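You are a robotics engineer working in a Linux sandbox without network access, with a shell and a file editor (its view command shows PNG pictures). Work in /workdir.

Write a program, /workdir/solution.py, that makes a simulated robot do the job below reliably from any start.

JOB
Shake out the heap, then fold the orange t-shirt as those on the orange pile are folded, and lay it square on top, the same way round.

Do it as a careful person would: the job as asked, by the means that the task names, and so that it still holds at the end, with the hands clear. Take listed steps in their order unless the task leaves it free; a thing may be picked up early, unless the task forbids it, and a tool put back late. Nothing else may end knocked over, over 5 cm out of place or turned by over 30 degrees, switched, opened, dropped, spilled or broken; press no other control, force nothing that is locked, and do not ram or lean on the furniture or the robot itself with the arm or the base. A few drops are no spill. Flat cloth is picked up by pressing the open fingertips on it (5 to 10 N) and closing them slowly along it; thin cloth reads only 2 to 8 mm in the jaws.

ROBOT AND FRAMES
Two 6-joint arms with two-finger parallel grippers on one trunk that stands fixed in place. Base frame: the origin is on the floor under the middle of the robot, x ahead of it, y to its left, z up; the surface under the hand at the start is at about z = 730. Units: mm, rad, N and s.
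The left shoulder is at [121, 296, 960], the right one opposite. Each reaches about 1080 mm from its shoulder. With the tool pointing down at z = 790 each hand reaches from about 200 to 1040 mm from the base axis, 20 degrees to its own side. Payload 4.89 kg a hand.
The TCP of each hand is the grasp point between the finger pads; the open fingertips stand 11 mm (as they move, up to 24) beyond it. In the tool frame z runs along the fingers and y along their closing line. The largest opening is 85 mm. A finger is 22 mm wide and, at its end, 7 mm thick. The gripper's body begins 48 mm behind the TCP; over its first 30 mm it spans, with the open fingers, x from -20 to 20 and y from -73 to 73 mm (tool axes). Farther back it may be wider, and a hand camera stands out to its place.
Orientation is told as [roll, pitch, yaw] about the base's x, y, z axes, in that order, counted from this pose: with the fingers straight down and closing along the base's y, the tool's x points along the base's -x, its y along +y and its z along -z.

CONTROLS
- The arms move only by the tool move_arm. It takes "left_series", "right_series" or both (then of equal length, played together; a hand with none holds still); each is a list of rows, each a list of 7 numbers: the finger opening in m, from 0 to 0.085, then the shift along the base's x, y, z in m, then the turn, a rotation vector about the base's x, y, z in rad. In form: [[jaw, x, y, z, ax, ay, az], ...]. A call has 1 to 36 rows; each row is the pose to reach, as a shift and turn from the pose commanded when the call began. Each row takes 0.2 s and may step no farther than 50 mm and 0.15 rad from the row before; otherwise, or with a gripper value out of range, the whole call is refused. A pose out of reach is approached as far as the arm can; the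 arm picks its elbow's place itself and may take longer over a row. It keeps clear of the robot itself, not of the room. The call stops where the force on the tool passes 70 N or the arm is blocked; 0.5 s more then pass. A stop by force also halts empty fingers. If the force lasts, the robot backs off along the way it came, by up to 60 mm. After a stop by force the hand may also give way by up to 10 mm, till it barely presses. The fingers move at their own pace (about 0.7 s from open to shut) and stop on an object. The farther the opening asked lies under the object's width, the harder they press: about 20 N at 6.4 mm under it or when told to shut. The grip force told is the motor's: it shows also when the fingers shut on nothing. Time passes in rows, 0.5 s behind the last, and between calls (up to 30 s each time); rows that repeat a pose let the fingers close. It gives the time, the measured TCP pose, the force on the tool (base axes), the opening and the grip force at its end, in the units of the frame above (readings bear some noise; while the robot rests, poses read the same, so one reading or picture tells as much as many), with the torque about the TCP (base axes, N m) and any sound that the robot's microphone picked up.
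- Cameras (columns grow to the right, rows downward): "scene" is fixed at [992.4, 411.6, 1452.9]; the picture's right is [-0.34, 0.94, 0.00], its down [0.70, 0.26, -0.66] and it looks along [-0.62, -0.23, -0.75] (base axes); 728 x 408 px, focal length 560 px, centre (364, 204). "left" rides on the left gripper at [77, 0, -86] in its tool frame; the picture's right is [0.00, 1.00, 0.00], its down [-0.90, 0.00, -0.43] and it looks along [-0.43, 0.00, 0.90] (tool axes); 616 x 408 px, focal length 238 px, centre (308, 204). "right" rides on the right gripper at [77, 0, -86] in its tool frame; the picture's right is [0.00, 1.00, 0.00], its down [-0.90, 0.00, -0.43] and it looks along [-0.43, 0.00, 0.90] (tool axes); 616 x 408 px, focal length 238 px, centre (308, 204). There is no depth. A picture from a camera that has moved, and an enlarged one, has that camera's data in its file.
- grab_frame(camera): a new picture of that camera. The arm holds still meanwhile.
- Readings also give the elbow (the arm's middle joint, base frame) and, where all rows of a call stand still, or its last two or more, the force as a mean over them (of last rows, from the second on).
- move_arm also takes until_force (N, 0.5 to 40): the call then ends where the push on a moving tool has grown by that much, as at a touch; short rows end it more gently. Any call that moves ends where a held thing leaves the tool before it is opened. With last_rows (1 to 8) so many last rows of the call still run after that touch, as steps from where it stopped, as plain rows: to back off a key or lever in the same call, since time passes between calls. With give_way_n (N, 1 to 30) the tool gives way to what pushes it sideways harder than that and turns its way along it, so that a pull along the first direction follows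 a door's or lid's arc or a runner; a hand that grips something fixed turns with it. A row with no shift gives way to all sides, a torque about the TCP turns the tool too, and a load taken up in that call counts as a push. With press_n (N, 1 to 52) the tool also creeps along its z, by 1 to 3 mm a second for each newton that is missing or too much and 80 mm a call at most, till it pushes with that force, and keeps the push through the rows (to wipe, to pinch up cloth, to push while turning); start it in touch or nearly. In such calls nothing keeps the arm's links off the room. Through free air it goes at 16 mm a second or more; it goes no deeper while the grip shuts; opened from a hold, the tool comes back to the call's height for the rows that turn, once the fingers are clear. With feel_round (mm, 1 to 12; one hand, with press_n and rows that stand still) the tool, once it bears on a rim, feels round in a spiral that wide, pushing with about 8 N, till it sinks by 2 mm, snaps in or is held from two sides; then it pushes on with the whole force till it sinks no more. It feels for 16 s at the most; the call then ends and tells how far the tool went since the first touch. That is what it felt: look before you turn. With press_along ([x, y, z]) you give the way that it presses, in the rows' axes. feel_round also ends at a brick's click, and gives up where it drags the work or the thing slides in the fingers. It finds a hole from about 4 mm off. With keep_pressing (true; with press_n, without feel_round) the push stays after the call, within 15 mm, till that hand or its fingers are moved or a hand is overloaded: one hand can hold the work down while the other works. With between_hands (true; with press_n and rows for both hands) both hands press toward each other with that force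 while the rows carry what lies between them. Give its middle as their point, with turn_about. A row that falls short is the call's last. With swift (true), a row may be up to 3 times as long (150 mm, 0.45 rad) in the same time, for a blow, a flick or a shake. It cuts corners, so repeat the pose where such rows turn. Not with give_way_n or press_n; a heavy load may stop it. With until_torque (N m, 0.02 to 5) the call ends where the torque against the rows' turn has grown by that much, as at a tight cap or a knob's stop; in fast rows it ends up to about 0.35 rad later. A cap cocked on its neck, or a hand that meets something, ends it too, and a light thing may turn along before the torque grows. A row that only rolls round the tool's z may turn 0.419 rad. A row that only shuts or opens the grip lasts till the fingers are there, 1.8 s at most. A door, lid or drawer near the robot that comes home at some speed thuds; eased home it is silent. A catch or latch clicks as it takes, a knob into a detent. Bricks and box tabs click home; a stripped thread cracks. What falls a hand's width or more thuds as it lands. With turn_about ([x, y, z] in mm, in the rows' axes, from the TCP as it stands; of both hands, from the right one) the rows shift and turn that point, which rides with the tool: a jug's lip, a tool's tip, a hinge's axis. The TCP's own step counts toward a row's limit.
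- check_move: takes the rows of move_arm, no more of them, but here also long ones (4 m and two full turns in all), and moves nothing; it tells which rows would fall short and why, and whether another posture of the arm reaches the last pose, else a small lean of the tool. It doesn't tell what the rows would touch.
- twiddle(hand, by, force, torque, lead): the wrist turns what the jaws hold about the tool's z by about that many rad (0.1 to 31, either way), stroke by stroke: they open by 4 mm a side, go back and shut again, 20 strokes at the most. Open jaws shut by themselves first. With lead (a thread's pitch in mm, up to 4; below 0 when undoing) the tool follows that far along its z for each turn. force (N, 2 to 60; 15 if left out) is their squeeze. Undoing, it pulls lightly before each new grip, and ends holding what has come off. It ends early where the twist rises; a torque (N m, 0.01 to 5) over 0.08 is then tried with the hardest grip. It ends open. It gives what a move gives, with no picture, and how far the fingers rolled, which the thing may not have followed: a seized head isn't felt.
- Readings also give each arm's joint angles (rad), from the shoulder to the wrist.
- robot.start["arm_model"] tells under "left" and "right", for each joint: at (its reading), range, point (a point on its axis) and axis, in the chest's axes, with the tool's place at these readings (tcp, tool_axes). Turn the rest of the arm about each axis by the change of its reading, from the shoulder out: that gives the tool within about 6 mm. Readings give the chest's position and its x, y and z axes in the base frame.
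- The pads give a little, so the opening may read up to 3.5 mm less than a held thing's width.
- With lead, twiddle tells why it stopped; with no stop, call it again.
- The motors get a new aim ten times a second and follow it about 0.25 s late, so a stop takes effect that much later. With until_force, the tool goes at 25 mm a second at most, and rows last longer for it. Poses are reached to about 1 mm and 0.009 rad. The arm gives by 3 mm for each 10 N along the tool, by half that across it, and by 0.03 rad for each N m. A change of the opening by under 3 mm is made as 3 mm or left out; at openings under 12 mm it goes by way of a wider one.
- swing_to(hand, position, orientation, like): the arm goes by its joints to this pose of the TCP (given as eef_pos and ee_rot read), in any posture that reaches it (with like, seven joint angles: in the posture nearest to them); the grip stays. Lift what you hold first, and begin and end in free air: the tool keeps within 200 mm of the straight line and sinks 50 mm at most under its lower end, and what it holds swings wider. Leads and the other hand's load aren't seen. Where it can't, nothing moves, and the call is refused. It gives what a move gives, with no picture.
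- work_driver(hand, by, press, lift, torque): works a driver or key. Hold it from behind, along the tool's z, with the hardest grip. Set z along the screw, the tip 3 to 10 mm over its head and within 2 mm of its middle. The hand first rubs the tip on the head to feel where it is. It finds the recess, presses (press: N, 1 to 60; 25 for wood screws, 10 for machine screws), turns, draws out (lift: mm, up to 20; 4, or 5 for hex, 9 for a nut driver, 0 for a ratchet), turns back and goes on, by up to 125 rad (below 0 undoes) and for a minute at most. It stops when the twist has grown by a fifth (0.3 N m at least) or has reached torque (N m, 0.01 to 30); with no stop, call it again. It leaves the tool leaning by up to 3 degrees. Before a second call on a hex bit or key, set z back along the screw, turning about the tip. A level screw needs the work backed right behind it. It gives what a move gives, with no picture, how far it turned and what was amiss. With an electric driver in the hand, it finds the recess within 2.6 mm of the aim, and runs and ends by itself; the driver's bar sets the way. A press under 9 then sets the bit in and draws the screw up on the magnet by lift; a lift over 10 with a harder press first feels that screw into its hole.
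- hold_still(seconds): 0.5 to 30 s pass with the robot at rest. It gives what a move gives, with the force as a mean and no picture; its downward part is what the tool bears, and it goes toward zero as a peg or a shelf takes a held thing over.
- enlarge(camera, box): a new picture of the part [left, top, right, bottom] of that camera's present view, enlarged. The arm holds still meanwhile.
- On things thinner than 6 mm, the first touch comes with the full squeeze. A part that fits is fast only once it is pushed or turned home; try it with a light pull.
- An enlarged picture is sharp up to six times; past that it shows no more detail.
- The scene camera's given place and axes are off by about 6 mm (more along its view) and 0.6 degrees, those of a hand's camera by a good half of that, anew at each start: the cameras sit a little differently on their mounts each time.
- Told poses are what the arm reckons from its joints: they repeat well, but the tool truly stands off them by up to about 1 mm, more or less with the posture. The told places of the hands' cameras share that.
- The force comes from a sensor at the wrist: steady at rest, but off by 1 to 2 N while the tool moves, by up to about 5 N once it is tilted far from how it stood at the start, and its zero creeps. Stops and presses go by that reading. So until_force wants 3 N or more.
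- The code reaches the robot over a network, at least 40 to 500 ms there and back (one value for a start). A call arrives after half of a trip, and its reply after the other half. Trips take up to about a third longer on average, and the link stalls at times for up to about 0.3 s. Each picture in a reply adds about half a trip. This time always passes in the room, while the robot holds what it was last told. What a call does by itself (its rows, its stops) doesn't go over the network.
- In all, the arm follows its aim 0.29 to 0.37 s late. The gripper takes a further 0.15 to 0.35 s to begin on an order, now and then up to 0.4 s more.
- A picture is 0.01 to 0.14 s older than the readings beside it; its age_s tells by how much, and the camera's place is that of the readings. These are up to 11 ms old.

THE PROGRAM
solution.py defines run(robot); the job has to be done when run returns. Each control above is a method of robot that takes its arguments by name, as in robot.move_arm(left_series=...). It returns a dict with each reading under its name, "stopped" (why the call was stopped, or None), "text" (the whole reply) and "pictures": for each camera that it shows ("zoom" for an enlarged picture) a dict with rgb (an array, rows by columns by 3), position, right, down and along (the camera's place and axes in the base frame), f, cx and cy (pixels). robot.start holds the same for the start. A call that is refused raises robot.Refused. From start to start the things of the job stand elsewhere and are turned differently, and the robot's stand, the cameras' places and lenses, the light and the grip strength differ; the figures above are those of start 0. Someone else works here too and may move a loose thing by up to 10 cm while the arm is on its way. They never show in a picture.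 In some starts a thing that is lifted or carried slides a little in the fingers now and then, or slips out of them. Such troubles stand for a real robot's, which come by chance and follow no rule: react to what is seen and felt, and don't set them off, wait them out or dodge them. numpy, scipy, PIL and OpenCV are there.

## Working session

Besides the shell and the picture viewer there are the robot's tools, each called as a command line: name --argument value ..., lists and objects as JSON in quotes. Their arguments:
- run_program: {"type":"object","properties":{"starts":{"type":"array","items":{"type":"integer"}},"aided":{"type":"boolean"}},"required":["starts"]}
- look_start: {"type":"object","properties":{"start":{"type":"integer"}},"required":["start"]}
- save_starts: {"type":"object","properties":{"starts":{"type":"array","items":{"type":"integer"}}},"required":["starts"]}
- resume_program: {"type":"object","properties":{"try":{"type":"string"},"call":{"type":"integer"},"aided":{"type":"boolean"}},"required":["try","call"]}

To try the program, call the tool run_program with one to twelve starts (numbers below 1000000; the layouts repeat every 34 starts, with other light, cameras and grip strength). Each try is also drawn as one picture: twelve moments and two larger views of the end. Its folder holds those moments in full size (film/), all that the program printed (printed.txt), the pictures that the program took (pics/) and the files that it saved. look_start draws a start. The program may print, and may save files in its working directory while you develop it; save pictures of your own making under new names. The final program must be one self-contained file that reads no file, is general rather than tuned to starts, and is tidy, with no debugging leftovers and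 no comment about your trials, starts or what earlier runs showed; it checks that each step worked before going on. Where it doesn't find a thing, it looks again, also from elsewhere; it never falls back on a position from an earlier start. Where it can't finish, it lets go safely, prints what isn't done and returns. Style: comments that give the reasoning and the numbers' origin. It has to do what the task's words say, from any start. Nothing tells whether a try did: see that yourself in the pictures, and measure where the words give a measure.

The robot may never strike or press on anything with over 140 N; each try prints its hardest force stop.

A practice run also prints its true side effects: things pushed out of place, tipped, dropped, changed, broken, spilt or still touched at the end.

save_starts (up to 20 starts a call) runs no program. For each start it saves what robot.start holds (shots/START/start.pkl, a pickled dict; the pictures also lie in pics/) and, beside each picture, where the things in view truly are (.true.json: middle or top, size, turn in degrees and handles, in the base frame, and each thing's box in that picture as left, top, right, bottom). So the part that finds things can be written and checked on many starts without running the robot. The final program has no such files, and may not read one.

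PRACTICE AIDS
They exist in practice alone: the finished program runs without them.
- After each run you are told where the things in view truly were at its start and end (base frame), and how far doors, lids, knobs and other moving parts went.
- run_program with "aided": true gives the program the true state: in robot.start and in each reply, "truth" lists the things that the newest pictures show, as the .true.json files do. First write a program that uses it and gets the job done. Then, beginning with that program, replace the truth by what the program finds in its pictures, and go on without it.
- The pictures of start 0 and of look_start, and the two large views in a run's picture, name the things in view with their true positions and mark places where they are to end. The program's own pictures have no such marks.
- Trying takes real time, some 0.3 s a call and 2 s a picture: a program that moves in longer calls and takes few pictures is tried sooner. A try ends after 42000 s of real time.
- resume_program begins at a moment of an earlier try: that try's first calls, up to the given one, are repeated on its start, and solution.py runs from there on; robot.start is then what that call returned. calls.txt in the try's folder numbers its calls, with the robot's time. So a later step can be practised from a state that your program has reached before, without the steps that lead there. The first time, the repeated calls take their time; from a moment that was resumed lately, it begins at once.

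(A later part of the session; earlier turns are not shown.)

```bash
cd /workdir && diff <(cat src_020/b_arms.py src_020/d_job.py) <(cat src/b_arms.py src/d_job.py) | grep -v "# DEV" | cut -c1-190 | grep -n -i -E "scoop|travel|end = |beyond|let_go|pat_down|unroll|at\(end|rise" ; python3 dev/fin2.py runs/020_start{204,206,207,209,211}; cp view/a.png view/b.png; python3 dev/fin2.py runs/020_start{212,213,214,218,219,220,237}
```

```text
127:<         end = np.array([min(self.near + 405, 700) if way[0] > 0 else 460, hem_hand + span.gap / 2])
130:>         end = np.array([np.clip(self.near + 405, 660, 700) if way[0] > 0 else 460, hem_hand + span.gap / 2])
134:<         travel = 2 * (length - 32 - (self.pile.length - 14))
137:>         travel = 2 * (length - 32 - (self.pile.length - 20))
139:<         beyond, end = pile.length / 2 + 30, 29 - pile.length / 2
141:>         beyond, end = pile.length / 2 + 30, 32 - pile.length / 2
```

View /workdir/view/b.png

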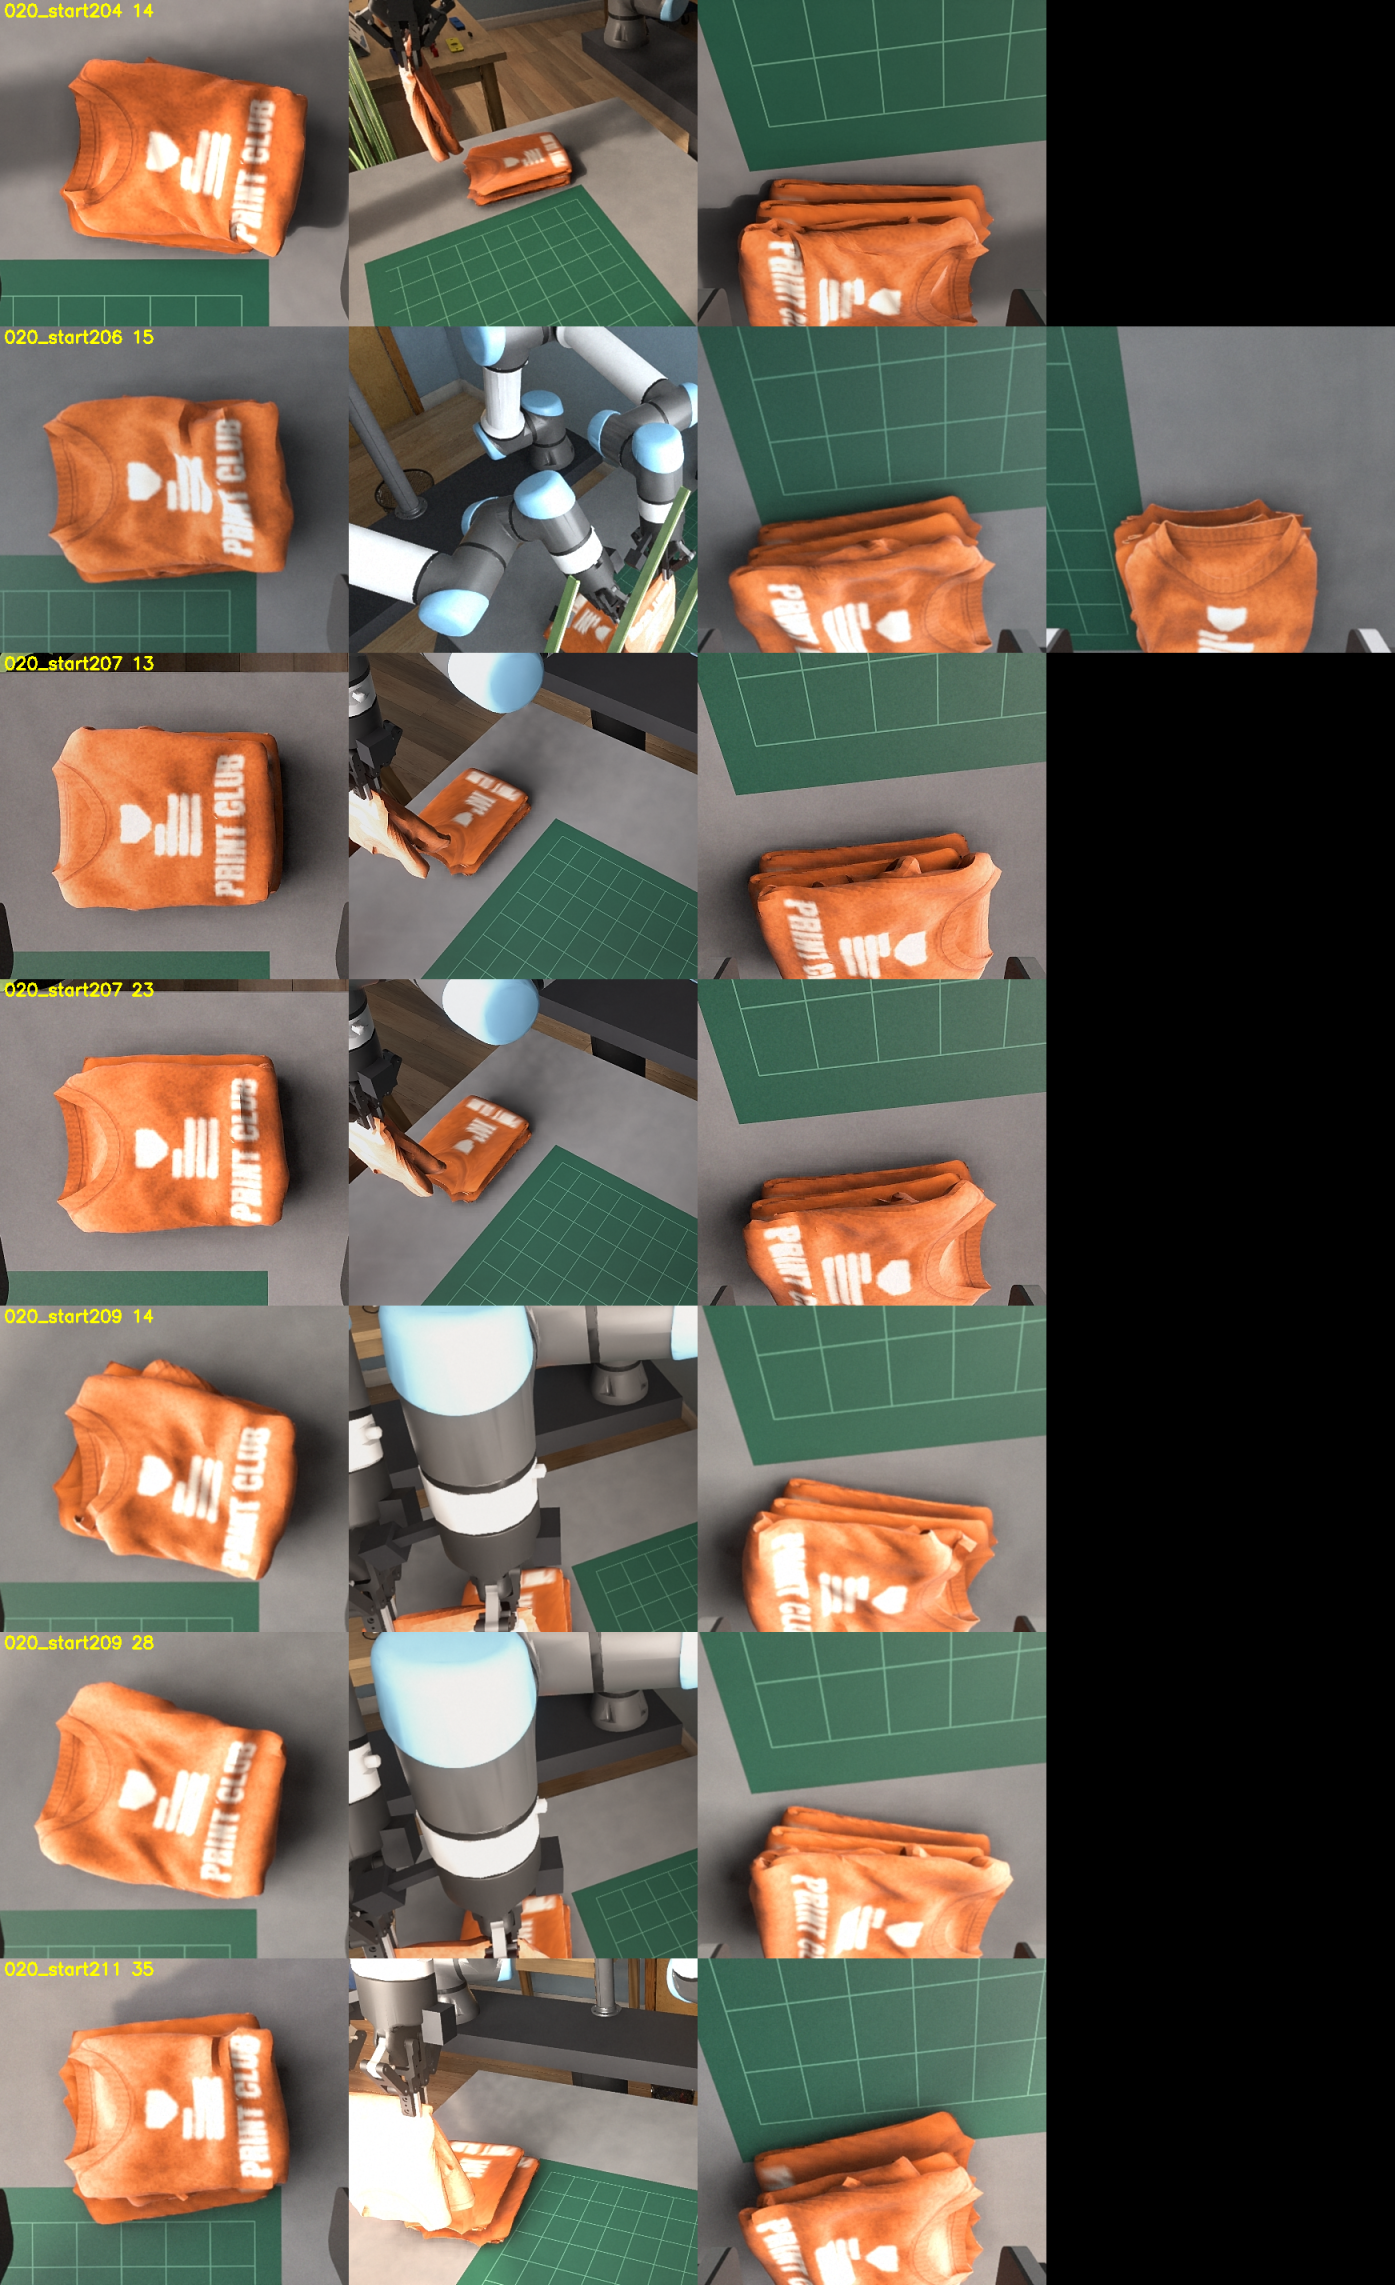

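```bash
cd /workdir && cat dev/op.py; python3 dev/op.py runs/020_start* runs/022_start{239,244,255,263} | cut -c1-220; for s in 239 263; do grep -A14 "^PACK" runs/022_start$s/log.txt | sed 's/np.float64//g' | cut -c1-260; done
```

```text
import sys,re
for d in sys.argv[1:]:
    print('==',d); cur=''
    for l in open(d+'/log.txt'):
        w=l.split()
        if not w: continue
        if w[0] in('ONE','TWO','HEM','CREASE','SIDE','HALF','PACK','ROUND','SETBACK','SHORT','FINAL'):
            if cur: print(cur)
            cur='%-7s'%w[0]+(' '.join(w[1:])[:110] if w[0] in('ROUND','SETBACK','SHORT','FINAL') else '')
        elif w[0]=='call' and cur:
            o=re.findall(r'([lr]) \[[^]]*, ([\d.]+)\] o=([\d.]+)',l)
            if o and all(float(x[2])<25 for x in o): cur+=' #%s('%w[1]+' '.join('%s%s'%(x[0],x[2]) for x in o)+' z%d'%(float(o[0][1])-730)+')'
    print(cur)
== runs/020_start204
ONE     #15(l3.6 z7) #16(l3.1 z11)
TWO     #21(l3.6 r3.1 z7) #22(l3.6 r3.1 z383) #23(r3.1 z382) #24(l3.6 r3.1 z373) #25(l3.6 r3.1 z11)
TWO     #30(l2.8 r2.5 z4) #31(l2.8 r2.5 z384) #32(r2.5 z381) #33(l2.8 r2.5 z374) #34(l2.8 r2.5 z11)
HEM     #39(l3.1 r2.8 z4) #40(l3.1 r2.8 z460) #41(l3.1 r2.8 z10)
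CREASE  #46(l3.6 r4.5 z3) #47(l3.6 r4.5 z356) #48(l3.6 r4.5 z12)
SIDE    #53(r2.5 l2.5 z2) #54(l2.5 r2.5 z10)
HALF    #59(l2.8 r2.8 z6) #60(l2.8 r2.5 z21)
PACK    #67(l8.7 r8.4 z8) #68(l7.3 r7.3 z309) #70(l7.6 r7.3 z59)
FINAL  overhang far, left, near, right [2.1, -3.3, 15.4, 2.7] print shift [5.3, 4.1] bulge 7.1 5304
== runs/020_start206
ONE     #15(l2.7 z7) #16(l2.4 z11)
ONE     #21(l2.4 z4) #22(l2.4 z12)
TWO     #27(l2.7 r2.4 z2) #28(l2.7 r2.4 z382) #29(r2.4 z382) #30(l2.7 r2.4 z372) #31(l2.7 r2.4 z10)
TWO     #36(l2.4 r2.7 z3) #37(l2.4 r2.7 z383) #38(r2.7 z382) #39(l2.4 r2.7 z373) #40(l2.4 r2.7 z11)
HEM     #45(l2.7 r2.4 z2) #46(l2.7 r2.4 z459) #47(l2.7 r2.4 z10)
CREASE  #52(l4.1 r4.3 z3) #53(l4.1 r4.1 z355) #54(l4.1 r4.3 z11)
SIDE    #59(r2.4 l3.2 z3) #60(l3.2 r2.4 z11)
HALF    #65(l1.6 r2.7 z6) #66(l1.6 r2.4 z22)
PACK    #73(l7.3 r7.3 z13) #74(l6.8 r6.5 z317) #76(l6.8 r6.5 z56)
FINAL  overhang far, left, near, right [6.8, -2.9, 15.0, 3.6] print shift [14.6, 0.4] bulge 3.9 5480
== runs/020_start207
ONE     #15(l2.4 z3) #16(l2.0 z11)
TWO     #21(l4.0 r2.4 z3) #22(l3.6 r2.4 z382) #23(r2.4 z383) #24(l3.6 r2.4 z372) #25(l3.6 r2.4 z10)
HEM     #30(l2.4 r2.4 z2) #31(l2.4 r2.4 z459) #32(l2.4 r2.4 z10)
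CREASE  #37(l4.4 r4.4 z2) #38(l4.0 r4.0 z353) #39(l4.0 r4.0 z11)
SIDE    #44(r2.4 l2.4 z3) #45(l2.4 r2.4 z10)
HALF    #50(l2.8 r2.0 z6) #51(l2.8 r2.0 z22)
PACK    #58(l7.6 r8.0 z8) #59(l6.4 r6.8 z307) #61(l7.2 r7.6 z56)
FINAL  overhang far, left, near, right [11.0, -1.0, -5.0, 1.0] print shift [31.9, 7.7] bulge 6.0 6400
ROUND  the shirt does not lie square on the pile #75(l4.4 z49) #76(l4.0 z12)
ONE     #81(l3.6 z5) #82(l3.2 z12)
TWO     #87(l3.2 r4.0 z4) #88(l2.8 r3.6 z382) #89(r3.6 z381) #90(l2.8 r3.6 z371) #91(l2.8 r3.6 z10)
TWO     #96(l2.0 r3.2 z2) #97(l2.0 r2.8 z382) #98(r2.8 z382) #99(l2.4 r2.8 z372) #100(l2.0 r2.8 z10)
HEM     #105(l4.0 r2.0 z3) #106(l3.6 r2.0 z459) #107(l3.6 r2.0 z10)
CREASE  #112(l4.0 r4.0 z2) #113(l4.0 r4.0 z353) #114(l4.0 r4.0 z11)
SIDE    #119(r2.8 l2.4 z2) #120(l2.4 r2.8 z10)
HALF    #125(l3.2 r2.0 z6) #126(l2.4 r2.0 z21)
PACK    #133(l6.8 r7.2 z12) #134(l6.4 r6.8 z301) #136(l6.8 r7.2 z56)
FINAL  overhang far, left, near, right [9.0, -1.0, 3.0, -3.0] print shift [12.7, 10.2] bulge 4.0 5488
== runs/020_start209
ONE     #15(l2.5 z6) #16(l2.5 z11)
TWO     #21(l4.0 r2.5 z5) #22(l4.0 r2.2 z381) #23(r2.2 z381) #24(l4.0 r2.2 z371) #25(l4.0 r2.2 z9)
TWO     #30(l3.2 r2.9 z3) #31(l3.2 r2.9 z382) #32(r2.9 z381) #33(l3.2 r2.9 z372) #34(l3.2 r2.9 z10)
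HEM     #39(l2.9 r3.6 z3) #40(l2.9 r3.6 z458) #41(l2.9 r3.6 z9)
CREASE  #46(l4.0 r4.0 z3) #47(l3.6 r4.0 z353) #48(l3.6 r4.0 z10)
SIDE    #53(r2.5 l2.5 z3) #54(l2.2 r2.5 z10)
HALF    #59(l2.9 r2.2 z6) #60(l2.5 r2.2 z22)
PACK    #67(l6.8 r5.8 z10) #68(l6.5 r4.7 z309) #70(l6.5 r5.0 z56)
FINAL  overhang far, left, near, right [3.0, 5.0, 13.7, 10.9] print shift [4.0, 10.4] bulge 15.5 6168
ROUND  the shirt does not lie square on the pile #84(l4.7 z51) #85(l4.3 z12)
ONE     #90(l3.2 z4) #91(l3.2 z12)
TWO     #96(l3.2 r2.5 z5) #97(l2.9 r2.5 z381) #98(r2.5 z381) #99(l2.9 r2.5 z371) #100(l2.9 r2.5 z9)
TWO     #105(l2.5 r2.5 z3) #106(l2.5 r2.5 z382) #107(r2.5 z381) #108(l2.5 r2.5 z372) #109(l2.5 r2.5 z10)
HEM     #114(l3.2 r2.9 z3) #115(l3.2 r2.9 z458) #116(l3.2 r2.9 z10)
CREASE  #121(l3.2 r3.2 z3) #122(l3.2 r2.9 z354)
SHORT  left [624.0, 589.0, 743.0] [245.2, 589.4, 1051.7] 1.663, 1.499, 2.613]; right_elbow: [129.2, -291.0, 1359.1]; 
SHORT  right [624.0, 196.2, 743.0] [247.7, 195.9, 1040.7] 1.663, 1.499, 2.613]; right_elbow: [129.2, -291.0, 1359.1]; #123(l3.2 r2.9 z322)
ROUND  an arm fell short of its aim #126(l3.2 z14)
TWO     #131(l3.2 r2.9 z4) #132(l3.2 r2.9 z381) #133(r2.9 z381) #134(l3.2 r2.9 z371) #135(l3.2 r2.9 z9)
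TWO     #140(l3.2 r3.2 z5) #141(l3.2 r3.2 z382) #142(r3.2 z381) #143(l3.2 r3.2 z372) #144(l3.2 r3.2 z11)
HEM     #149(l3.2 r2.5 z2) #150(l3.2 r2.5 z460) #151(l3.2 r2.5 z9)
CREASE  #156(l4.0 r4.0 z3) #157(l4.0 r3.6 z351) #158(l4.0 r3.6 z9)
SIDE    #163(r2.5 l2.2 z3) #164(l2.2 r2.5 z9)
HALF    #169(l2.2 r2.9 z5) #170(l1.4 r2.9 z21)
PACK    #177(l6.1 r5.8 z13) #178(l5.8 r5.0 z310) #180(l5.8 r5.8 z57)
FINAL  overhang far, left, near, right [13.0, 3.4, 4.8, 2.2] print shift [23.7, 3.2] bulge 5.6 5688
== runs/020_start211
ONE     #15(l4.3 z5) #16(l4.0 z11)
ONE     #21(l3.6 z5) #22(l3.6 z12)
TWO     #27(l4.3 r3.1 z4) #28(l4.0 r3.1 z383) #29(r3.1 z381) #30(l4.0 r3.1 z372) #31(l4.0 r3.1 z11)
TWO     #36(l2.4 r2.9 z1) #37(l2.4 r2.4 z382) #38(r2.4 z382) #39(l2.4 r2.4 z372) #40(l2.4 r2.4 z11)
HEM     #45(l3.1 r3.1 z2) #46(l3.1 r3.1 z461) #47(l3.1 r3.1 z12)
HEM     #52(l2.9 r3.1 z1) #53(l2.4 r2.9 z459) #54(l2.4 r2.9 z10)
CREASE  #59(l3.6 r4.0 z1) #60(l3.6 r3.6 z351) #61(l3.6 r3.6 z10)
SIDE    #66(r3.1 l2.4 z2) #67(l2.4 r3.1 z9)
ROUND  the first fold is not straight
ONE    
SHORT  left [563.1, 103.9, 740.0] [563.5, 104.9, 763.3] [0.0, -0.1, 959.9]; chest axes: [[1.0, -0.0001, 0.0001], [0.0
SETBACKstopped in row 8 (left hand): the force on the tool passed its limit at 94 N (the readings are from after the 
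ONE     #79(l3.1 z3) #80(l3.1 z13)
TWO     #85(l3.6 r3.1 z2) #86(l3.1 r2.9 z383) #87(r2.9 z380) #88(l3.1 r2.9 z373) #89(l3.1 r2.9 z11)
TWO     #94(l4.0 r3.1 z5) #95(l3.6 r3.1 z383) #96(r3.1 z381) #97(l3.6 r3.1 z372) #98(l3.6 r3.1 z11)
HEM     #103(l3.1 r3.1 z1) #104(l3.1 r3.1 z460) #105(l3.1 r3.1 z11)
HEM     #110(l3.1 r4.0 z2) #111(l3.1 r3.6 z460) #112(l3.1 r3.6 z10)
HEM     #117(l2.9 r4.0 z1) #118(l2.9 r3.6 z459) #119(l2.9 r3.6 z10)
ONE     #124(l3.1 z1) #125(l3.1 z12)
TWO     #130(l3.1 r2.9 z1) #131(l3.1 r2.9 z382) #132(r2.9 z381) #133(l3.1 r2.9 z373) #134(l3.1 r2.9 z11)
TWO     #139(l2.9 r3.1 z1) #140(l2.4 r2.9 z382) #141(r3.1 z382) #142(l2.4 r2.9 z371) #143(l2.4 r2.9 z10)
HEM     #148(l2.9 r0.0 z1) #150(r0.0 z15) #152(r0.0 z14)
SETBACKthe fingers shut on nothing #155(l2.9 z11)
TWO     #160(l3.1 r3.6 z1) #161(l2.9 r3.1 z382) #162(r3.1 z381) #163(l2.9 r3.1 z372) #164(l2.9 r3.1 z10)
ROUND  the shirt could not be laid flat
ONE     #170(l3.6 z3) #171(l3.6 z11)
TWO     #176(l3.6 r4.0 z1) #177(l3.1 r3.6 z383) #178(r4.0 z382) #179(l3.1 r3.6 z372) #180(l3.1 r3.6 z11)
TWO     #185(l2.9 r3.6 z1) #186(l2.4 r3.6 z383) #187(r3.6 z382) #188(l2.4 r3.6 z372) #189(l2.4 r3.6 z11)
HEM     #194(l4.3 r3.1 z2) #195(l4.3 r3.1 z459) #196(l4.3 r3.1 z10)
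CREASE  #201(l4.8 r4.3 z2) #202(l4.3 r4.0 z352) #203(l4.3 r4.3 z10)
SIDE    #208(r2.9 l2.4 z2) #209(l2.9 r2.9 z10)
HALF    #214(l3.6 r3.6 z5) #215(l3.1 r3.1 z21)
PACK    #222(l7.6 r7.9 z9) #223(l6.8 r6.8 z298) #225(l7.6 r7.6 z55)
FINAL  overhang far, left, near, right [-0.6, -4.3, 7.4, -3.0] print shift [5.3, 5.7] bulge 2.6 6392
== runs/020_start212
ONE     #15(l2.4 z5) #16(l2.4 z12)
TWO     #21(l3.1 r2.4 z3) #22(l3.1 r2.4 z383) #23(r2.4 z383) #24(l3.1 r2.4 z372) #25(l3.1 r2.4 z10)
TWO     #30(l2.4 r2.4 z3) #31(l2.4 r2.4 z383) #32(r2.4 z381) #33(l2.4 r2.4 z373) #34(l2.4 r2.4 z11)
HEM     #39(l2.9 r0.0 z2) #41(r0.0 z9) #43(r0.0 z11)
SETBACKthe fingers shut on nothing #46(l2.9 z12)
TWO     #51(l3.6 r1.7 z2) #52(l3.1 r1.7 z382) #53(r1.7 z381) #54(l3.1 r1.7 z372) #55(l3.1 r1.7 z10)
TWO     #60(l2.9 r1.9 z2) #61(l2.9 r1.9 z383) #62(r1.9 z383) #63(l2.9 r1.9 z372) #64(l2.9 r1.9 z11)
HEM     #69(l2.4 r2.4 z2) #70(l2.4 r2.4 z458) #71(l2.4 r2.4 z10)
CREASE  #76(l2.9 r3.1 z2) #77(l2.9 r3.1 z356) #78(l2.9 r3.1 z11)
SIDE    #83(r2.4 l2.4 z2) #84(l2.4 r2.4 z11)
HALF    #89(l2.4 r1.7 z6) #90(l2.4 r1.7 z21)
PACK    #97(l6.7 r6.7 z8) #98(l6.5 r6.0 z318) #100(l6.5 r6.0 z57)
FINAL  overhang far, left, near, right [7.0, -3.0, 13.0, -1.0] print shift [14.9, 2.8] bulge 4.0 5184
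== runs/020_start213
ONE     #15(l2.1 z4) #16(l2.1 z11)
TWO     #21(l3.1 r2.3 z3) #22(l2.9 r2.3 z381) #23(r2.3 z381) #24(l2.9 r2.3 z371) #25(l2.9 r2.3 z10)
HEM     #30(l2.9 r2.3 z2) #31(l2.9 r2.3 z459) #32(l2.9 r2.3 z10)
CREASE  #37(l3.9 r3.9 z2) #38(l3.9 r3.9 z355) #39(l3.9 r3.9 z12)
SIDE    #44(r2.3 l2.9 z2) #45(l2.9 r2.3 z11)
HALF    #50(l2.1 r2.3 z7) #51(l2.1 r2.1 z22)
PACK    #58(l7.3 r6.8 z13) #59(l6.5 r6.0 z312) #61(l6.8 r6.5 z56)
FINAL  overhang far, left, near, right [12.2, 2.9, 4.6, 2.3] print shift [17.6, -5.7] bulge 7.2 5908
== runs/020_start214
ONE     #15(l2.9 z5) #16(l2.9 z12)
TWO     #21(l3.5 r2.3 z3) #22(l3.5 r2.3 z382) #23(r2.3 z381) #24(l3.5 r2.3 z372) #25(l3.5 r2.3 z10)
TWO     #30(l2.3 r2.3 z4) #31(l2.3 r2.0 z382) #32(r2.0 z381) #33(l2.3 r2.0 z373) #34(l2.3 r2.0 z11)
HEM     #39(l2.3 r2.9 z2) #40(l2.3 r2.9 z459) #41(l2.3 r2.9 z9)
CREASE  #46(l3.5 r4.1 z3) #47(l3.5 r3.5 z353) #48(l3.5 r4.1 z10)
SIDE    #53(r2.9 l2.3 z2) #54(l2.3 r2.9 z10)
HALF    #59(l2.3 r1.7 z5) #60(l2.3 r1.7 z21)
PACK    #67(l6.7 r6.4 z8) #68(l6.4 r6.1 z312) #70(l6.4 r6.1 z56)
FINAL  overhang far, left, near, right [4.5, -3.1, 12.6, 1.8] print shift [13.3, 6.6] bulge 3.8 5436
== runs/020_start218
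ONE     #15(l2.0 z7) #16(l2.0 z11)
ONE     #21(l2.8 z5) #22(l2.8 z13)
TWO     #27(l3.1 r2.5 z3) #28(l2.8 r2.5 z382) #29(r2.5 z381) #30(l2.8 r2.5 z371) #31(l2.8 r2.5 z10)
TWO     #36(l2.5 r2.5 z2) #37(l2.5 r2.5 z383) #38(r2.5 z383) #39(l2.5 r2.5 z372) #40(l2.5 r2.5 z11)
HEM     #45(l2.5 r2.8 z2) #46(l2.5 r2.8 z459) #47(l2.5 r2.8 z9)
CREASE  #52(l3.9 r3.9 z2) #53(l3.9 r3.6 z353) #54(l3.9 r3.9 z11)
SIDE    #59(r2.5 l2.8 z2) #60(l2.8 r2.5 z10)
HALF    #65(l2.5 r1.7 z6) #66(l2.5 r1.7 z21)
PACK    #73(l7.6 r6.4 z9) #74(l6.4 r5.9 z310) #76(l6.7 r6.4 z57)
FINAL  overhang far, left, near, right [11.3, -2.2, 10.5, 2.0] print shift [18.9, 4.2] bulge 3.6 5284
== runs/020_start219
ONE     #15(l3.0 z6) #16(l3.0 z11)
TWO     #21(l3.7 r1.9 z4) #22(l3.7 r1.9 z383) #23(r1.9 z380) #24(l3.7 r1.9 z373) #25(l3.7 r1.9 z11)
TWO     #30(l3.3 r2.2 z3) #31(l3.0 r2.2 z383) #32(r2.2 z381) #33(l3.3 r2.2 z373) #34(l3.0 r2.2 z11)
HEM     #39(l3.3 r1.9 z3) #40(l3.3 r1.9 z459) #41(l3.3 r1.9 z10)
CREASE  #46(l3.3 r3.7 z3) #47(l3.3 r3.3 z355) #48(l3.3 r3.7 z10)
SIDE    #53(r3.0 l2.2 z2) #54(l2.2 r3.0 z10)
HALF    #59(l1.9 r2.2 z5) #60(l1.9 r1.9 z21)
PACK    #67(l7.8 r8.1 z9) #68(l6.7 r6.7 z313) #70(l7.8 r6.7 z57)
FINAL  overhang far, left, near, right [12.4, 1.0, 12.9, 0.8] print shift [18.8, 2.6] bulge 4.8 5940
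ROUND  the shirt does not lie square on the pile #86(l6.3 z50) #87(l4.4 z14)
ONE     #92(l3.0 z4) #93(l3.0 z12)
TWO     #98(l3.3 r1.9 z3) #99(l3.3 r1.5 z382) #100(r0.0 z381)
SETBACKthe shirt slipped out of the fingers #103(l3.3 z11)
TWO     #108(l4.1 r3.0 z3) #109(l3.7 r3.0 z382) #110(r3.0 z382) #111(l3.7 r3.0 z372) #112(l3.7 r3.0 z11)
HEM     #117(l3.0 r3.7 z3) #118(l3.0 r3.3 z459) #119(l3.0 r3.3 z11)
HEM     #124(l2.2 r3.7 z3) #125(l2.2 r3.3 z459) #126(l1.9 r3.3 z10)
HEM     #131(l3.0 r3.0 z2) #132(l3.0 r3.0 z458) #133(l3.0 r3.0 z10)
CREASE  #138(l7.0 r3.7 z4) #139(l5.9 r3.7 z355) #140(l4.8 r3.7 z11)
SIDE    #145(r3.7 l2.2 z3) #146(l2.2 r3.7 z10)
SIDE    #151(l4.1 z4) #152(l4.1 z10)
ROUND  the second side stays unfolded
ONE     #160(l1.9 z4) #161(l1.9 z13)
TWO     #166(l2.2 r0.0 z3) #168(r3.7 z3) #169(l2.2 r3.3 z382) #170(r3.3 z381) #171(l2.2 r3.3 z372) #172(l2.2 r3.3 z10)
TWO     #177(l3.3 r3.3 z2) #178(l3.0 r3.3 z383) #179(r3.3 z382) #180(l3.0 r3.3 z373) #181(l3.0 r3.3 z11)
HEM     #186(l4.1 r2.2 z3) #187(l4.1 r1.9 z460) #188(l4.1 r1.9 z11)
HEM     #193(l4.1 r3.3 z3) #194(l4.1 r3.3 z460) #195(l4.1 r3.3 z11)
HEM     #200(l2.2 r2.2 z3) #201(l2.2 r2.2 z460) #202(l2.2 r2.2 z11)
ONE     #207(l3.0 z3) #208(l3.0 z12)
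TWO     #213(l3.0 r3.7 z3) #214(l3.0 r3.3 z382) #215(r3.3 z381) #216(l3.0 r3.3 z371) #217(l3.0 r3.3 z10)
HEM     #222(l2.2 r2.2 z3) #223(l2.2 r2.2 z459) #224(l2.2 r2.2 z10)
HEM     #229(l2.2 r3.7 z3) #230(l2.2 r3.3 z459) #231(l2.2 r3.3 z10)
HEM     #236(l3.7 r2.2 z3) #237(l3.7 r2.2 z460) #238(l3.7 r2.2 z11)
ONE     #243(l3.3 z3) #244(l3.3 z12)
ROUND  the shirt could not be laid flat
ONE     #250(l3.7 z3) #251(l3.3 z11)
TWO     #256(l3.3 r0.0 z3) #258(r0.0 z3) #260(r4.1 z4) #261(l3.3 r3.7 z382) #262(r3.7 z381) #263(l3.3 r3.7 z372) #264(l3.3 r3.7 z10)
TWO     #269(l3.3 r3.0 z3) #270(l3.3 r2.2 z382) #271(r2.2 z382) #272(l3.3 r2.2 z372) #273(l3.3 r2.2 z10)
HEM     #278(l3.7 r3.7 z3) #279(l3.3 r3.0 z460) #280(l3.3 r3.0 z11)
HEM     #285(l4.1 r2.2 z2) #286(l4.1 r2.2 z459) #287(l3.7 r2.2 z10)
HEM     #292(l3.0 r3.3 z3) #293(l3.0 r3.3 z459) #294(l3.0 r3.3 z9)
ONE     #299(l3.0 z3) #300(l3.0 z13)
TWO     #305(l3.3 r0.0 z3) #307(r2.2 z3) #308(l3.0 r2.2 z382) #309(r2.2 z381) #310(l3.0 r2.2 z372) #311(l3.0 r2.2 z11)
TWO     #316(l3.0 r0.0 z3) #318(r2.2 z5) #319(l3.0 r2.2 z382) #320(r2.2 z382) #321(l3.0 r2.2 z373) #322(l3.0 r2.2 z10)
HEM     #327(l3.3 r2.2 z3) #328(l3.3 r1.9 z460) #329(l3.3 r1.9 z10)
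HEM     #334(l2.2 r2.2 z2) #335(l2.2 r2.2 z460) #336(l2.2 r2.2 z11)
HEM     #341(l4.1 r4.1 z2) #342(l4.1 r3.7 z459) #343(l3.7 r3.7 z11)
ROUND  the shirt could not be laid flat
ONE     #349(l3.0 z3) #350(l3.0 z13)
TWO     #355(l3.7 r3.0 z3) #356(l3.7 r2.2 z381) #357(r3.0 z380) #358(l3.7 r2.2 z371) #359(l3.7 r2.2 z10)
TWO     #364(l3.3 r1.9 z3) #365(l3.3 r1.9 z382) #366(r2.2 z383) #367(l3.3 r1.9 z372) #368(l3.3 r1.9 z10)
HEM     #373(l2.2 r3.0 z3) #374(l2.2 r3.0 z460) #375(l2.2 r3.0 z11)
HEM     #380(l3.0 r3.0 z3) #381(l3.0 r3.0 z460) #382(l3.0 r3.0 z10)
HEM     #387(l4.8 r3.0 z2) #388(l4.4 r2.2 z458) #389(l4.4 r2.2 z9)
ONE     #394(l3.3 z3) #395(l3.3 z10)
TWO     #400(l3.3 r0.0 z3) #402(r0.0 z0) #404(r1.1 z3) #405(l3.0 r0.4 z382)
SETBACKthe shirt slipped out of the fingers #408(l3.0 z11)
TWO     #413(l3.3 r2.2 z3) #414(l3.3 r2.2 z382) #415(r2.2 z381) #416(l3.3 r2.2 z371) #417(l3.3 r2.2 z10)
TWO     #422(l3.3 r3.0 z3) #423(l3.0 r2.2 z382) #424(r2.2 z382) #425(l3.0 r2.2 z372) #426(l3.0 r2.2 z10)
HEM     #431(l3.7 r2.2 z2) #432(l3.7 r2.2 z459) #433(l3.7 r2.2 z10)
HEM     #438(l3.7 r2.2 z3) #439(l3.7 r2.2 z457) #440(l3.7 r2.2 z9)
ROUND  the shirt could not be laid flat
SETBACKTraceback (most recent call last):
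== runs/020_start220
ONE     #15(l3.2 z6) #16(l3.2 z12)
TWO     #21(l4.1 r3.5 z5) #22(l4.1 r3.2 z382) #23(r3.5 z382) #24(l4.1 r3.5 z372) #25(l4.1 r3.5 z10)
TWO     #30(l3.5 r2.3 z4) #31(l3.2 r2.3 z383) #32(r2.3 z382) #33(l3.2 r2.3 z372) #34(l3.2 r2.3 z11)
HEM     #39(l3.2 r2.3 z3) #40(l3.2 r2.3 z458) #41(l3.2 r2.3 z9)
CREASE  #46(l4.1 r3.5 z3) #47(l4.1 r3.5 z354) #48(l4.1 r3.5 z11)
SIDE    #53(r2.9 l2.9 z2) #54(l2.9 r2.9 z10)
HALF    #59(l2.9 r2.9 z6) #60(l2.9 r2.3 z21)
PACK    #67(l6.4 r6.7 z8) #68(l6.1 r6.1 z298) #70(l6.4 r6.4 z56)
FINAL  overhang far, left, near, right [8.6, -1.3, -3.7, 0.9] print shift [19.2, 6.3] bulge 4.9 5176
== runs/020_start237
ONE     #15(l3.1 z5) #16(l2.8 z12)
TWO     #21(l3.9 r2.8 z4) #22(l3.6 r2.5 z382) #23(r2.5 z382) #24(l3.6 r2.5 z371) #25(l3.6 r2.5 z10)
TWO     #30(l3.1 r2.8 z4) #31(l3.1 r2.8 z383) #32(r2.8 z381) #33(l3.1 r2.8 z372) #34(l3.1 r2.8 z11)
TWO     #39(l2.8 r0.0 z3) #41(r0.0 z17) #43(r0.0 z11)
SETBACKthe fingers shut on nothing #46(l2.8 z13)
TWO     #51(l3.1 r2.8 z3) #52(l3.1 r2.8 z382) #53(r2.8 z381) #54(l3.1 r2.8 z372) #55(l3.1 r2.8 z11)
TWO     #60(l3.1 r2.8 z4) #61(l2.8 r2.5 z383) #62(r2.8 z382) #63(l2.8 r2.5 z373) #64(l2.8 r2.5 z11)
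HEM     #69(l3.1 r2.5 z2) #70(l3.1 r2.5 z459) #71(l3.1 r2.5 z11)
CREASE  #76(l3.1 r3.1 z2) #77(l3.1 r3.1 z353) #78(l3.1 r3.1 z11)
SIDE    #83(r2.5 l2.0 z2) #84(l2.0 r2.5 z11)
HALF    #89(l2.5 r2.5 z4) #90(l2.5 r2.5 z22)
PACK    #97(l6.4 r5.9 z10) #98(l5.6 r5.6 z305) #100(l5.9 r5.9 z56)
FINAL  overhang far, left, near, right [15.0, -0.1, 1.1, -3.0] print shift [21.2, 17.7] bulge 3.9 6304
== runs/022_start239
ONE     #15(l3.1 z6) #16(l3.1 z12)
ONE     #21(l2.7 z5) #22(l2.7 z11)
TWO     #27(l3.1 r2.1 z4) #28(l3.1 r2.1 z381) #29(r2.1 z382) #30(l3.1 r2.1 z371) #31(l3.1 r2.1 z9)
TWO     #36(l2.3 r2.3 z3) #37(l2.3 r2.3 z382) #38(r2.3 z381) #39(l2.3 r2.3 z373) #40(l2.3 r2.3 z11)
HEM     #45(l2.3 r2.7 z2) #46(l2.3 r2.7 z459) #47(l2.3 r2.7 z11)
CREASE  #52(l3.6 r3.6 z3) #53(l3.6 r3.1 z353) #54(l3.6 r3.1 z10)
SIDE    #59(r2.3 l2.1 z2) #60(l2.1 r2.3 z10)
HALF    #65(l1.7 r1.7 z7) #66(l1.7 r1.7 z22)
PACK    #73(l6.3 r5.7 z13) #74(l5.7 r5.2 z315) #76(l5.7 r5.2 z56)
FINAL  overhang far, left, near, right [5.0, 11.0, -1.5, 16.5] print shift [36.6, -1.2] bulge 14.1 7864
ROUND  the shirt does not lie square on the pile #90(l3.6 z49) #91(l3.6 z13)
ONE     #96(l3.1 z4) #97(l3.1 z12)
TWO     #102(l3.1 r2.1 z3) #103(l3.1 r2.1 z382) #104(r2.1 z381) #105(l3.1 r2.1 z372) #106(l3.1 r2.1 z10)
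TWO     #111(l2.7 r2.1 z2) #112(l2.7 r2.1 z383) #113(r2.1 z382) #114(l2.7 r2.1 z373) #115(l2.7 r2.1 z10)
TWO     #120(l2.7 r3.1 z4) #121(l2.3 r3.1 z382) #122(r3.1 z382) #123(l2.7 r3.1 z372) #124(l2.3 r3.1 z11)
ONE     #129(l2.1 z4) #130(l1.7 z12)
TWO     #135(l2.7 r0.0 z4) #137(r2.3 z5) #138(l2.3 r2.3 z382) #139(r2.3 z381) #140(l2.3 r2.3 z372) #141(l2.3 r2.3 z10)
TWO     #146(l2.7 r2.7 z2) #147(l2.7 r2.3 z383) #148(r2.7 z382) #149(l2.7 r2.3 z373) #150(l2.7 r2.3 z11)
HEM     #155(l2.3 r2.7 z2) #156(l2.3 r2.7 z461) #157(l2.3 r2.7 z11)
TWO     #162(l3.6 r3.1 z4) #163(l3.6 r3.1 z419) #164(r3.1 z417) #165(l3.6 r3.1 z409) #166(l3.6 r3.1 z10)
HEM     #171(l2.3 r2.3 z2) #172(l2.3 r2.3 z459) #173(l2.3 r2.3 z10)
HEM     #178(l3.1 r2.3 z3) #179(l3.1 r2.3 z459) #180(l3.1 r2.3 z10)
SHORT  left [330.0, 548.8, 798.0] [338.2, 548.8, 777.1] 731, 0.0, 1.531, 2.433, 1.876, 2.691]; right_elbow: [178.1, -
SHORT  left [547.0, 581.9, 1237.7] [339.8, 548.2, 789.0] 618, 0.0, 1.628, 2.56, 1.803, 2.684]; right_elbow: [166.9, -
SHORT  right [350.0, -320.0, 980.0] [329.3, 259.0, 845.3] 618, 0.0, 1.628, 2.56, 1.803, 2.684]; right_elbow: [166.9, 
ROUND  an arm fell short of its aim
SHORT  left [339.8, 548.2, 840.0] [341.5, 548.5, 792.4] 618, 0.0, 1.628, 2.56, 1.803, 2.684]; right_elbow: [166.9, -1
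SHORT  left [547.0, 581.9, 1237.7] [343.9, 548.2, 803.7] 0, 1.628, 2.56, 1.803, 2.684]; right_elbow: [166.9, -198.1, 
SHORT  right [350.0, -320.0, 980.0] [329.3, 258.9, 845.3] 0, 1.628, 2.56, 1.803, 2.684]; right_elbow: [166.9, -198.1,
ROUND  an arm fell short of its aim
SHORT  left [343.9, 548.2, 840.0] [344.4, 547.6, 808.7] 618, 0.0, 1.628, 2.56, 1.803, 2.684]; right_elbow: [166.9, -1
SHORT  left [547.0, 581.9, 1237.7] [346.3, 548.1, 813.6] 0, 1.628, 2.56, 1.803, 2.684]; right_elbow: [166.9, -198.1, 
SHORT  right [350.0, -320.0, 980.0] [329.3, 258.9, 845.3] 0, 1.628, 2.56, 1.803, 2.684]; right_elbow: [166.9, -198.1,
ROUND  an arm fell short of its aim
SETBACKTraceback (most recent call last):
SHORT  left [346.3, 548.1, 840.0] [347.4, 547.9, 816.2] .0, 1.628, 2.56, 1.803, 2.684]; right_elbow: [166.9, -198.1, 
== runs/022_start244
ONE     #15(l2.7 z6) #16(l2.7 z12)
TWO     #21(l4.0 r4.0 z4) #22(l3.6 r4.0 z382) #23(r4.0 z381) #24(l3.6 r4.0 z371) #25(l3.6 r4.0 z10)
TWO     #30(l3.1 r2.7 z3) #31(l3.1 r2.7 z382) #32(r2.7 z381) #33(l3.1 r2.7 z371) #34(l3.1 r2.7 z10)
HEM     #39(l2.7 r3.1 z3) #40(l2.7 r3.1 z459) #41(l2.7 r3.1 z12)
CREASE  #46(l3.6 r4.0 z3) #47(l3.1 r4.0 z354) #48(l3.1 r4.0 z11)
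SIDE    #53(r3.1 l2.3 z2) #54(l2.3 r3.1 z10)
HALF    #59(l2.7 r2.7 z8) #60(l2.7 r2.3 z21)
PACK    #67(l7.6 r6.1 z12) #68(l6.7 r5.7 z307) #70(l6.7 r6.1 z58)
FINAL  overhang far, left, near, right [-3.7, 3.1, 13.0, -0.7] print shift [4.5, 9.6] bulge 5.6 6308
ROUND  FORCED stack #84(l4.4 z51) #85(l4.0 z12)
ONE     #90(l3.1 z3) #91(l3.1 z11)
TWO     #96(l3.1 r2.3 z3) #97(l2.7 r2.3 z382) #98(r2.3 z381) #99(l2.7 r2.3 z372) #100(l2.7 r2.3 z10)
TWO     #105(l2.7 r3.6 z3) #106(l2.7 r3.1 z383) #107(r3.6 z383) #108(l2.7 r3.1 z373) #109(l2.7 r3.1 z12)
HEM     #114(l2.3 r3.6 z3) #115(l2.3 r3.6 z459) #116(l2.3 r3.6 z12)
== runs/022_start255
ONE     #15(l2.0 z6) #16(l2.0 z13)
TWO     #21(l3.2 r2.0 z5) #22(l3.2 r2.0 z382) #23(r2.0 z381) #24(l3.2 r2.0 z371) #25(l3.2 r2.0 z10)
TWO     #30(l3.6 r2.0 z4) #31(l3.2 r2.0 z382) #32(r2.0 z380) #33(l3.2 r2.0 z372) #34(l3.2 r2.0 z10)
HEM     #39(l2.4 r3.2 z2) #40(l2.4 r3.2 z459) #41(l2.4 r3.2 z9)
CREASE  #46(l3.2 r2.8 z2) #47(l3.2 r2.8 z355) #48(l3.2 r2.8 z11)
SIDE    #53(r3.2 l2.0 z2) #54(l2.0 r3.2 z9)
HALF    #59(l2.4 r2.4 z5) #60(l2.4 r2.4 z21)
PACK    #67(l6.4 r7.2 z9) #68(l5.6 r6.4 z319) #70(l5.6 r6.4 z55)
FINAL  overhang far, left, near, right [-3.2, 4.6, 6.4, -2.9] print shift [6.4, 3.4] bulge 3.9 5732
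ROUND  FORCED stack #84(l6.8 z51) #85(l6.4 z13)
ONE     #90(l2.4 z4) #91(l2.4 z12)
TWO     #96(l3.2 r2.4 z4) #97(l3.2 r2.4 z382) #98(r2.4 z381) #99(l3.2 r2.4 z372) #100(l3.2 r2.4 z10)
TWO     #105(l2.0 r3.2 z2) #106(l2.0 r2.8 z382) #107(r3.2 z381) #108(l2.0 r2.8 z373) #109(l2.0 r2.8 z11)
HEM     #114(l3.2 r2.0 z2) #115(l3.2 r2.0 z459) #116(l3.2 r2.0 z11)
HEM     #121(l2.0 r2.0 z2) #122(l2.0 r2.0 z459) #123(l2.0 r2.0 z9)
== runs/022_start263
ONE     #15(l2.8 z6) #16(l2.4 z11)
ONE     #21(l2.4 z4) #22(l2.4 z12)
TWO     #27(l3.2 r2.0 z2) #28(l3.2 r2.0 z382) #29(r2.0 z381) #30(l3.2 r2.0 z372) #31(l3.2 r2.0 z10)
TWO     #36(l2.8 r2.4 z2) #37(l2.8 r2.0 z382) #38(r2.0 z382) #39(l2.8 r2.0 z372) #40(l2.8 r2.0 z11)
HEM     #45(l2.8 r2.4 z2) #46(l2.8 r2.4 z459) #47(l2.4 r2.4 z12)
CREASE  #52(l4.1 r4.1 z2) #53(l3.6 r3.6 z355) #54(l3.6 r3.6 z11)
SIDE    #59(r2.4 l1.5 z2) #60(l1.5 r2.4 z10)
HALF    #65(l0.0 r1.5 z3) #67(l0.0 z3) #69(l1.5 z4) #70(l1.5 r1.5 z22)
PACK    #77(l7.1 r5.6 z9) #78(l6.4 r5.2 z307) #80(l6.9 r5.2 z56)
FINAL  overhang far, left, near, right [18.4, 13.1, -3.9, 9.2] print shift [34.3, -10.2] bulge 12.1 6476
ROUND  FORCED stack #94(l3.6 z49) #95(l3.2 z12)
ONE     #100(l2.8 z2) #101(l2.8 z11)
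TWO     #106(l2.8 r2.0 z2) #107(l2.8 r2.0 z382) #108(r2.0 z381) #109(l2.8 r2.0 z372) #110(l2.8 r2.0 z10)
TWO     #115(l2.4 r2.8 z2) #116(l2.4 r2.8 z382) #117(r2.8 z382) #118(l2.4 r2.8 z372) #119(l2.4 r2.8 z11)
HEM     #124(l2.4 r2.4 z2) #125(l2.4 r2.4 z459) #126(l2.4 r2.4 z11)
PACK 227.0 169.1 0.9
pack spots {'left': array([632.76398158, 306.21574181]), 'right': array([518.87271582, 315.72921753])} {'left': ((-0.05992818190367144), (-0.20000000000000007), 0.35), 'right': ((-0.05992818190367144), (0.2999999999999998), 0.35)}
  call 72 t=182.4 dt=2.9 real 27  l [633.0, 304.0, 747.0] o=52.5 r [517.0, 314.0, 747.0] o=52.1
  call 73 t=185.6 dt=3.2 real 147  l [632.0, 307.0, 743.0] o=6.3 r [521.0, 318.0, 739.0] o=5.7 [0.7, 0.4, 6.5] [0.7, -0.2, 6.1]
  call 74 t=192.8 dt=7.2 real 477  l [738.0, 144.0, 1045.0] o=5.7 r [748.0, 27.0, 1044.0] o=5.2
  call 76 t=197.2 dt=4.4 real 311  l [521.0, 127.0, 786.0] o=5.7 r [531.0, 11.0, 785.0] o=5.2
  call 77 t=200.0 dt=2.8 real 120  l [471.0, 124.0, 840.0] o=44.3 r [481.0, 7.0, 839.0] o=44.3
  call 78 t=202.3 dt=2.3 real 6  l [653.0, 79.0, 811.0] o=80.0 r [350.0, -320.0, 977.0] o=40.3
  call 79 t=205.1 dt=2.8 real 88 stopped in row 7 (left hand): the force on the tool changed by as much as was asked; the c l [653.0, 79.0, 770.0] o=80.0 [0.2, 0.2, 3.1]
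  call 80 t=206.3 dt=1.2 real 45  l [618.0, 77.0, 812.0] o=80.0
  call 81 t=209.0 dt=2.7 real 76 stopped in row 7 (left hand): the force on the tool changed by as much as was asked; the c l [619.0, 76.0, 772.0] o=80.4 [-0.1, 0.5, 2.8]
  call 82 t=210.1 dt=1.1 real 45  l [618.0, 77.0, 830.0] o=80.0
  call 83 t=212.2 dt=2.1 real 6  l [602.0, 99.0, 1137.0] o=84.8 r [350.0, -320.0, 977.0] o=40.3
picture 15 [([[659.0, 134.0, 780.0], [662.0, 9.0, 773.0], [644.0, 104.0, 776.0], [673.0, 16.0, 785.0]], [727.0, 72.0, 761.0], 0.28, 810.0)]
FINAL overhang far, left, near, right [5.0, 11.0, -1.5, 16.5] print shift [36.6, -1.2] bulge 14.1 7864
PACK 220.3 177.2 0.9
pack spots {'left': array([685.33816726, 294.05115992]), 'right': array([561.43818479, 293.93324974])} {'left': ((0.014924264242939245), (-0.20000000000000007), 0.35), 'right': ((0.014924264242939245), (0.19999999999999984), 0.35)}
  call 76 t=195.3 dt=2.8 real 23  l [687.0, 292.0, 747.0] o=51.9 r [560.0, 291.0, 748.0] o=51.7
  call 77 t=201.8 dt=6.5 real 304  l [685.0, 295.0, 739.0] o=7.1 r [563.0, 295.0, 741.0] o=5.6 [-0.5, -0.7, 7.7] [-1.3, -0.1, 6.8]
  call 78 t=209.5 dt=7.7 real 323  l [812.0, -57.0, 1037.0] o=6.4 r [782.0, -179.0, 1035.0] o=5.2
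  call 80 t=213.8 dt=4.3 real 187  l [599.0, -3.0, 786.0] o=6.9 r [569.0, -126.0, 784.0] o=5.2
  call 81 t=217.0 dt=3.2 real 144  l [550.0, 9.0, 838.0] o=43.5 r [519.0, -114.0, 837.0] o=44.0
  call 82 t=219.3 dt=2.3 real 7  l [709.0, -96.0, 809.0] o=80.4 r [350.0, -319.0, 976.0] o=40.0
  call 83 t=222.0 dt=2.7 real 99 stopped in row 7 (left hand): the force on the tool changed by as much as was asked; the c l [709.0, -96.0, 768.0] o=80.8 [0.6, 0.5, 2.8]
  call 84 t=223.1 dt=1.1 real 62  l [674.0, -88.0, 811.0] o=80.4
  call 85 t=225.6 dt=2.5 real 174 stopped in row 7 (left hand): the force on the tool changed by as much as was asked; the c l [674.0, -88.0, 774.0] o=80.8 [-0.5, 0.1, 1.8]
  call 86 t=226.7 dt=1.1 real 79  l [674.0, -87.0, 829.0] o=80.4
  call 87 t=228.8 dt=2.1 real 11  l [660.0, -61.0, 1138.0] o=85.3 r [350.0, -319.0, 976.0] o=40.0
picture 15 [([[735.0, -24.0, 775.0], [695.0, -165.0, 773.0], [702.0, -50.0, 776.0], [695.0, -133.0, 785.0]], [780.0, -120.0, 758.0], 0.29, 809.0)]
FINAL overhang far, left, near, right [18.4, 13.1, -3.9, 9.2] print shift [34.3, -10.2] bulge 12.1 6476
```

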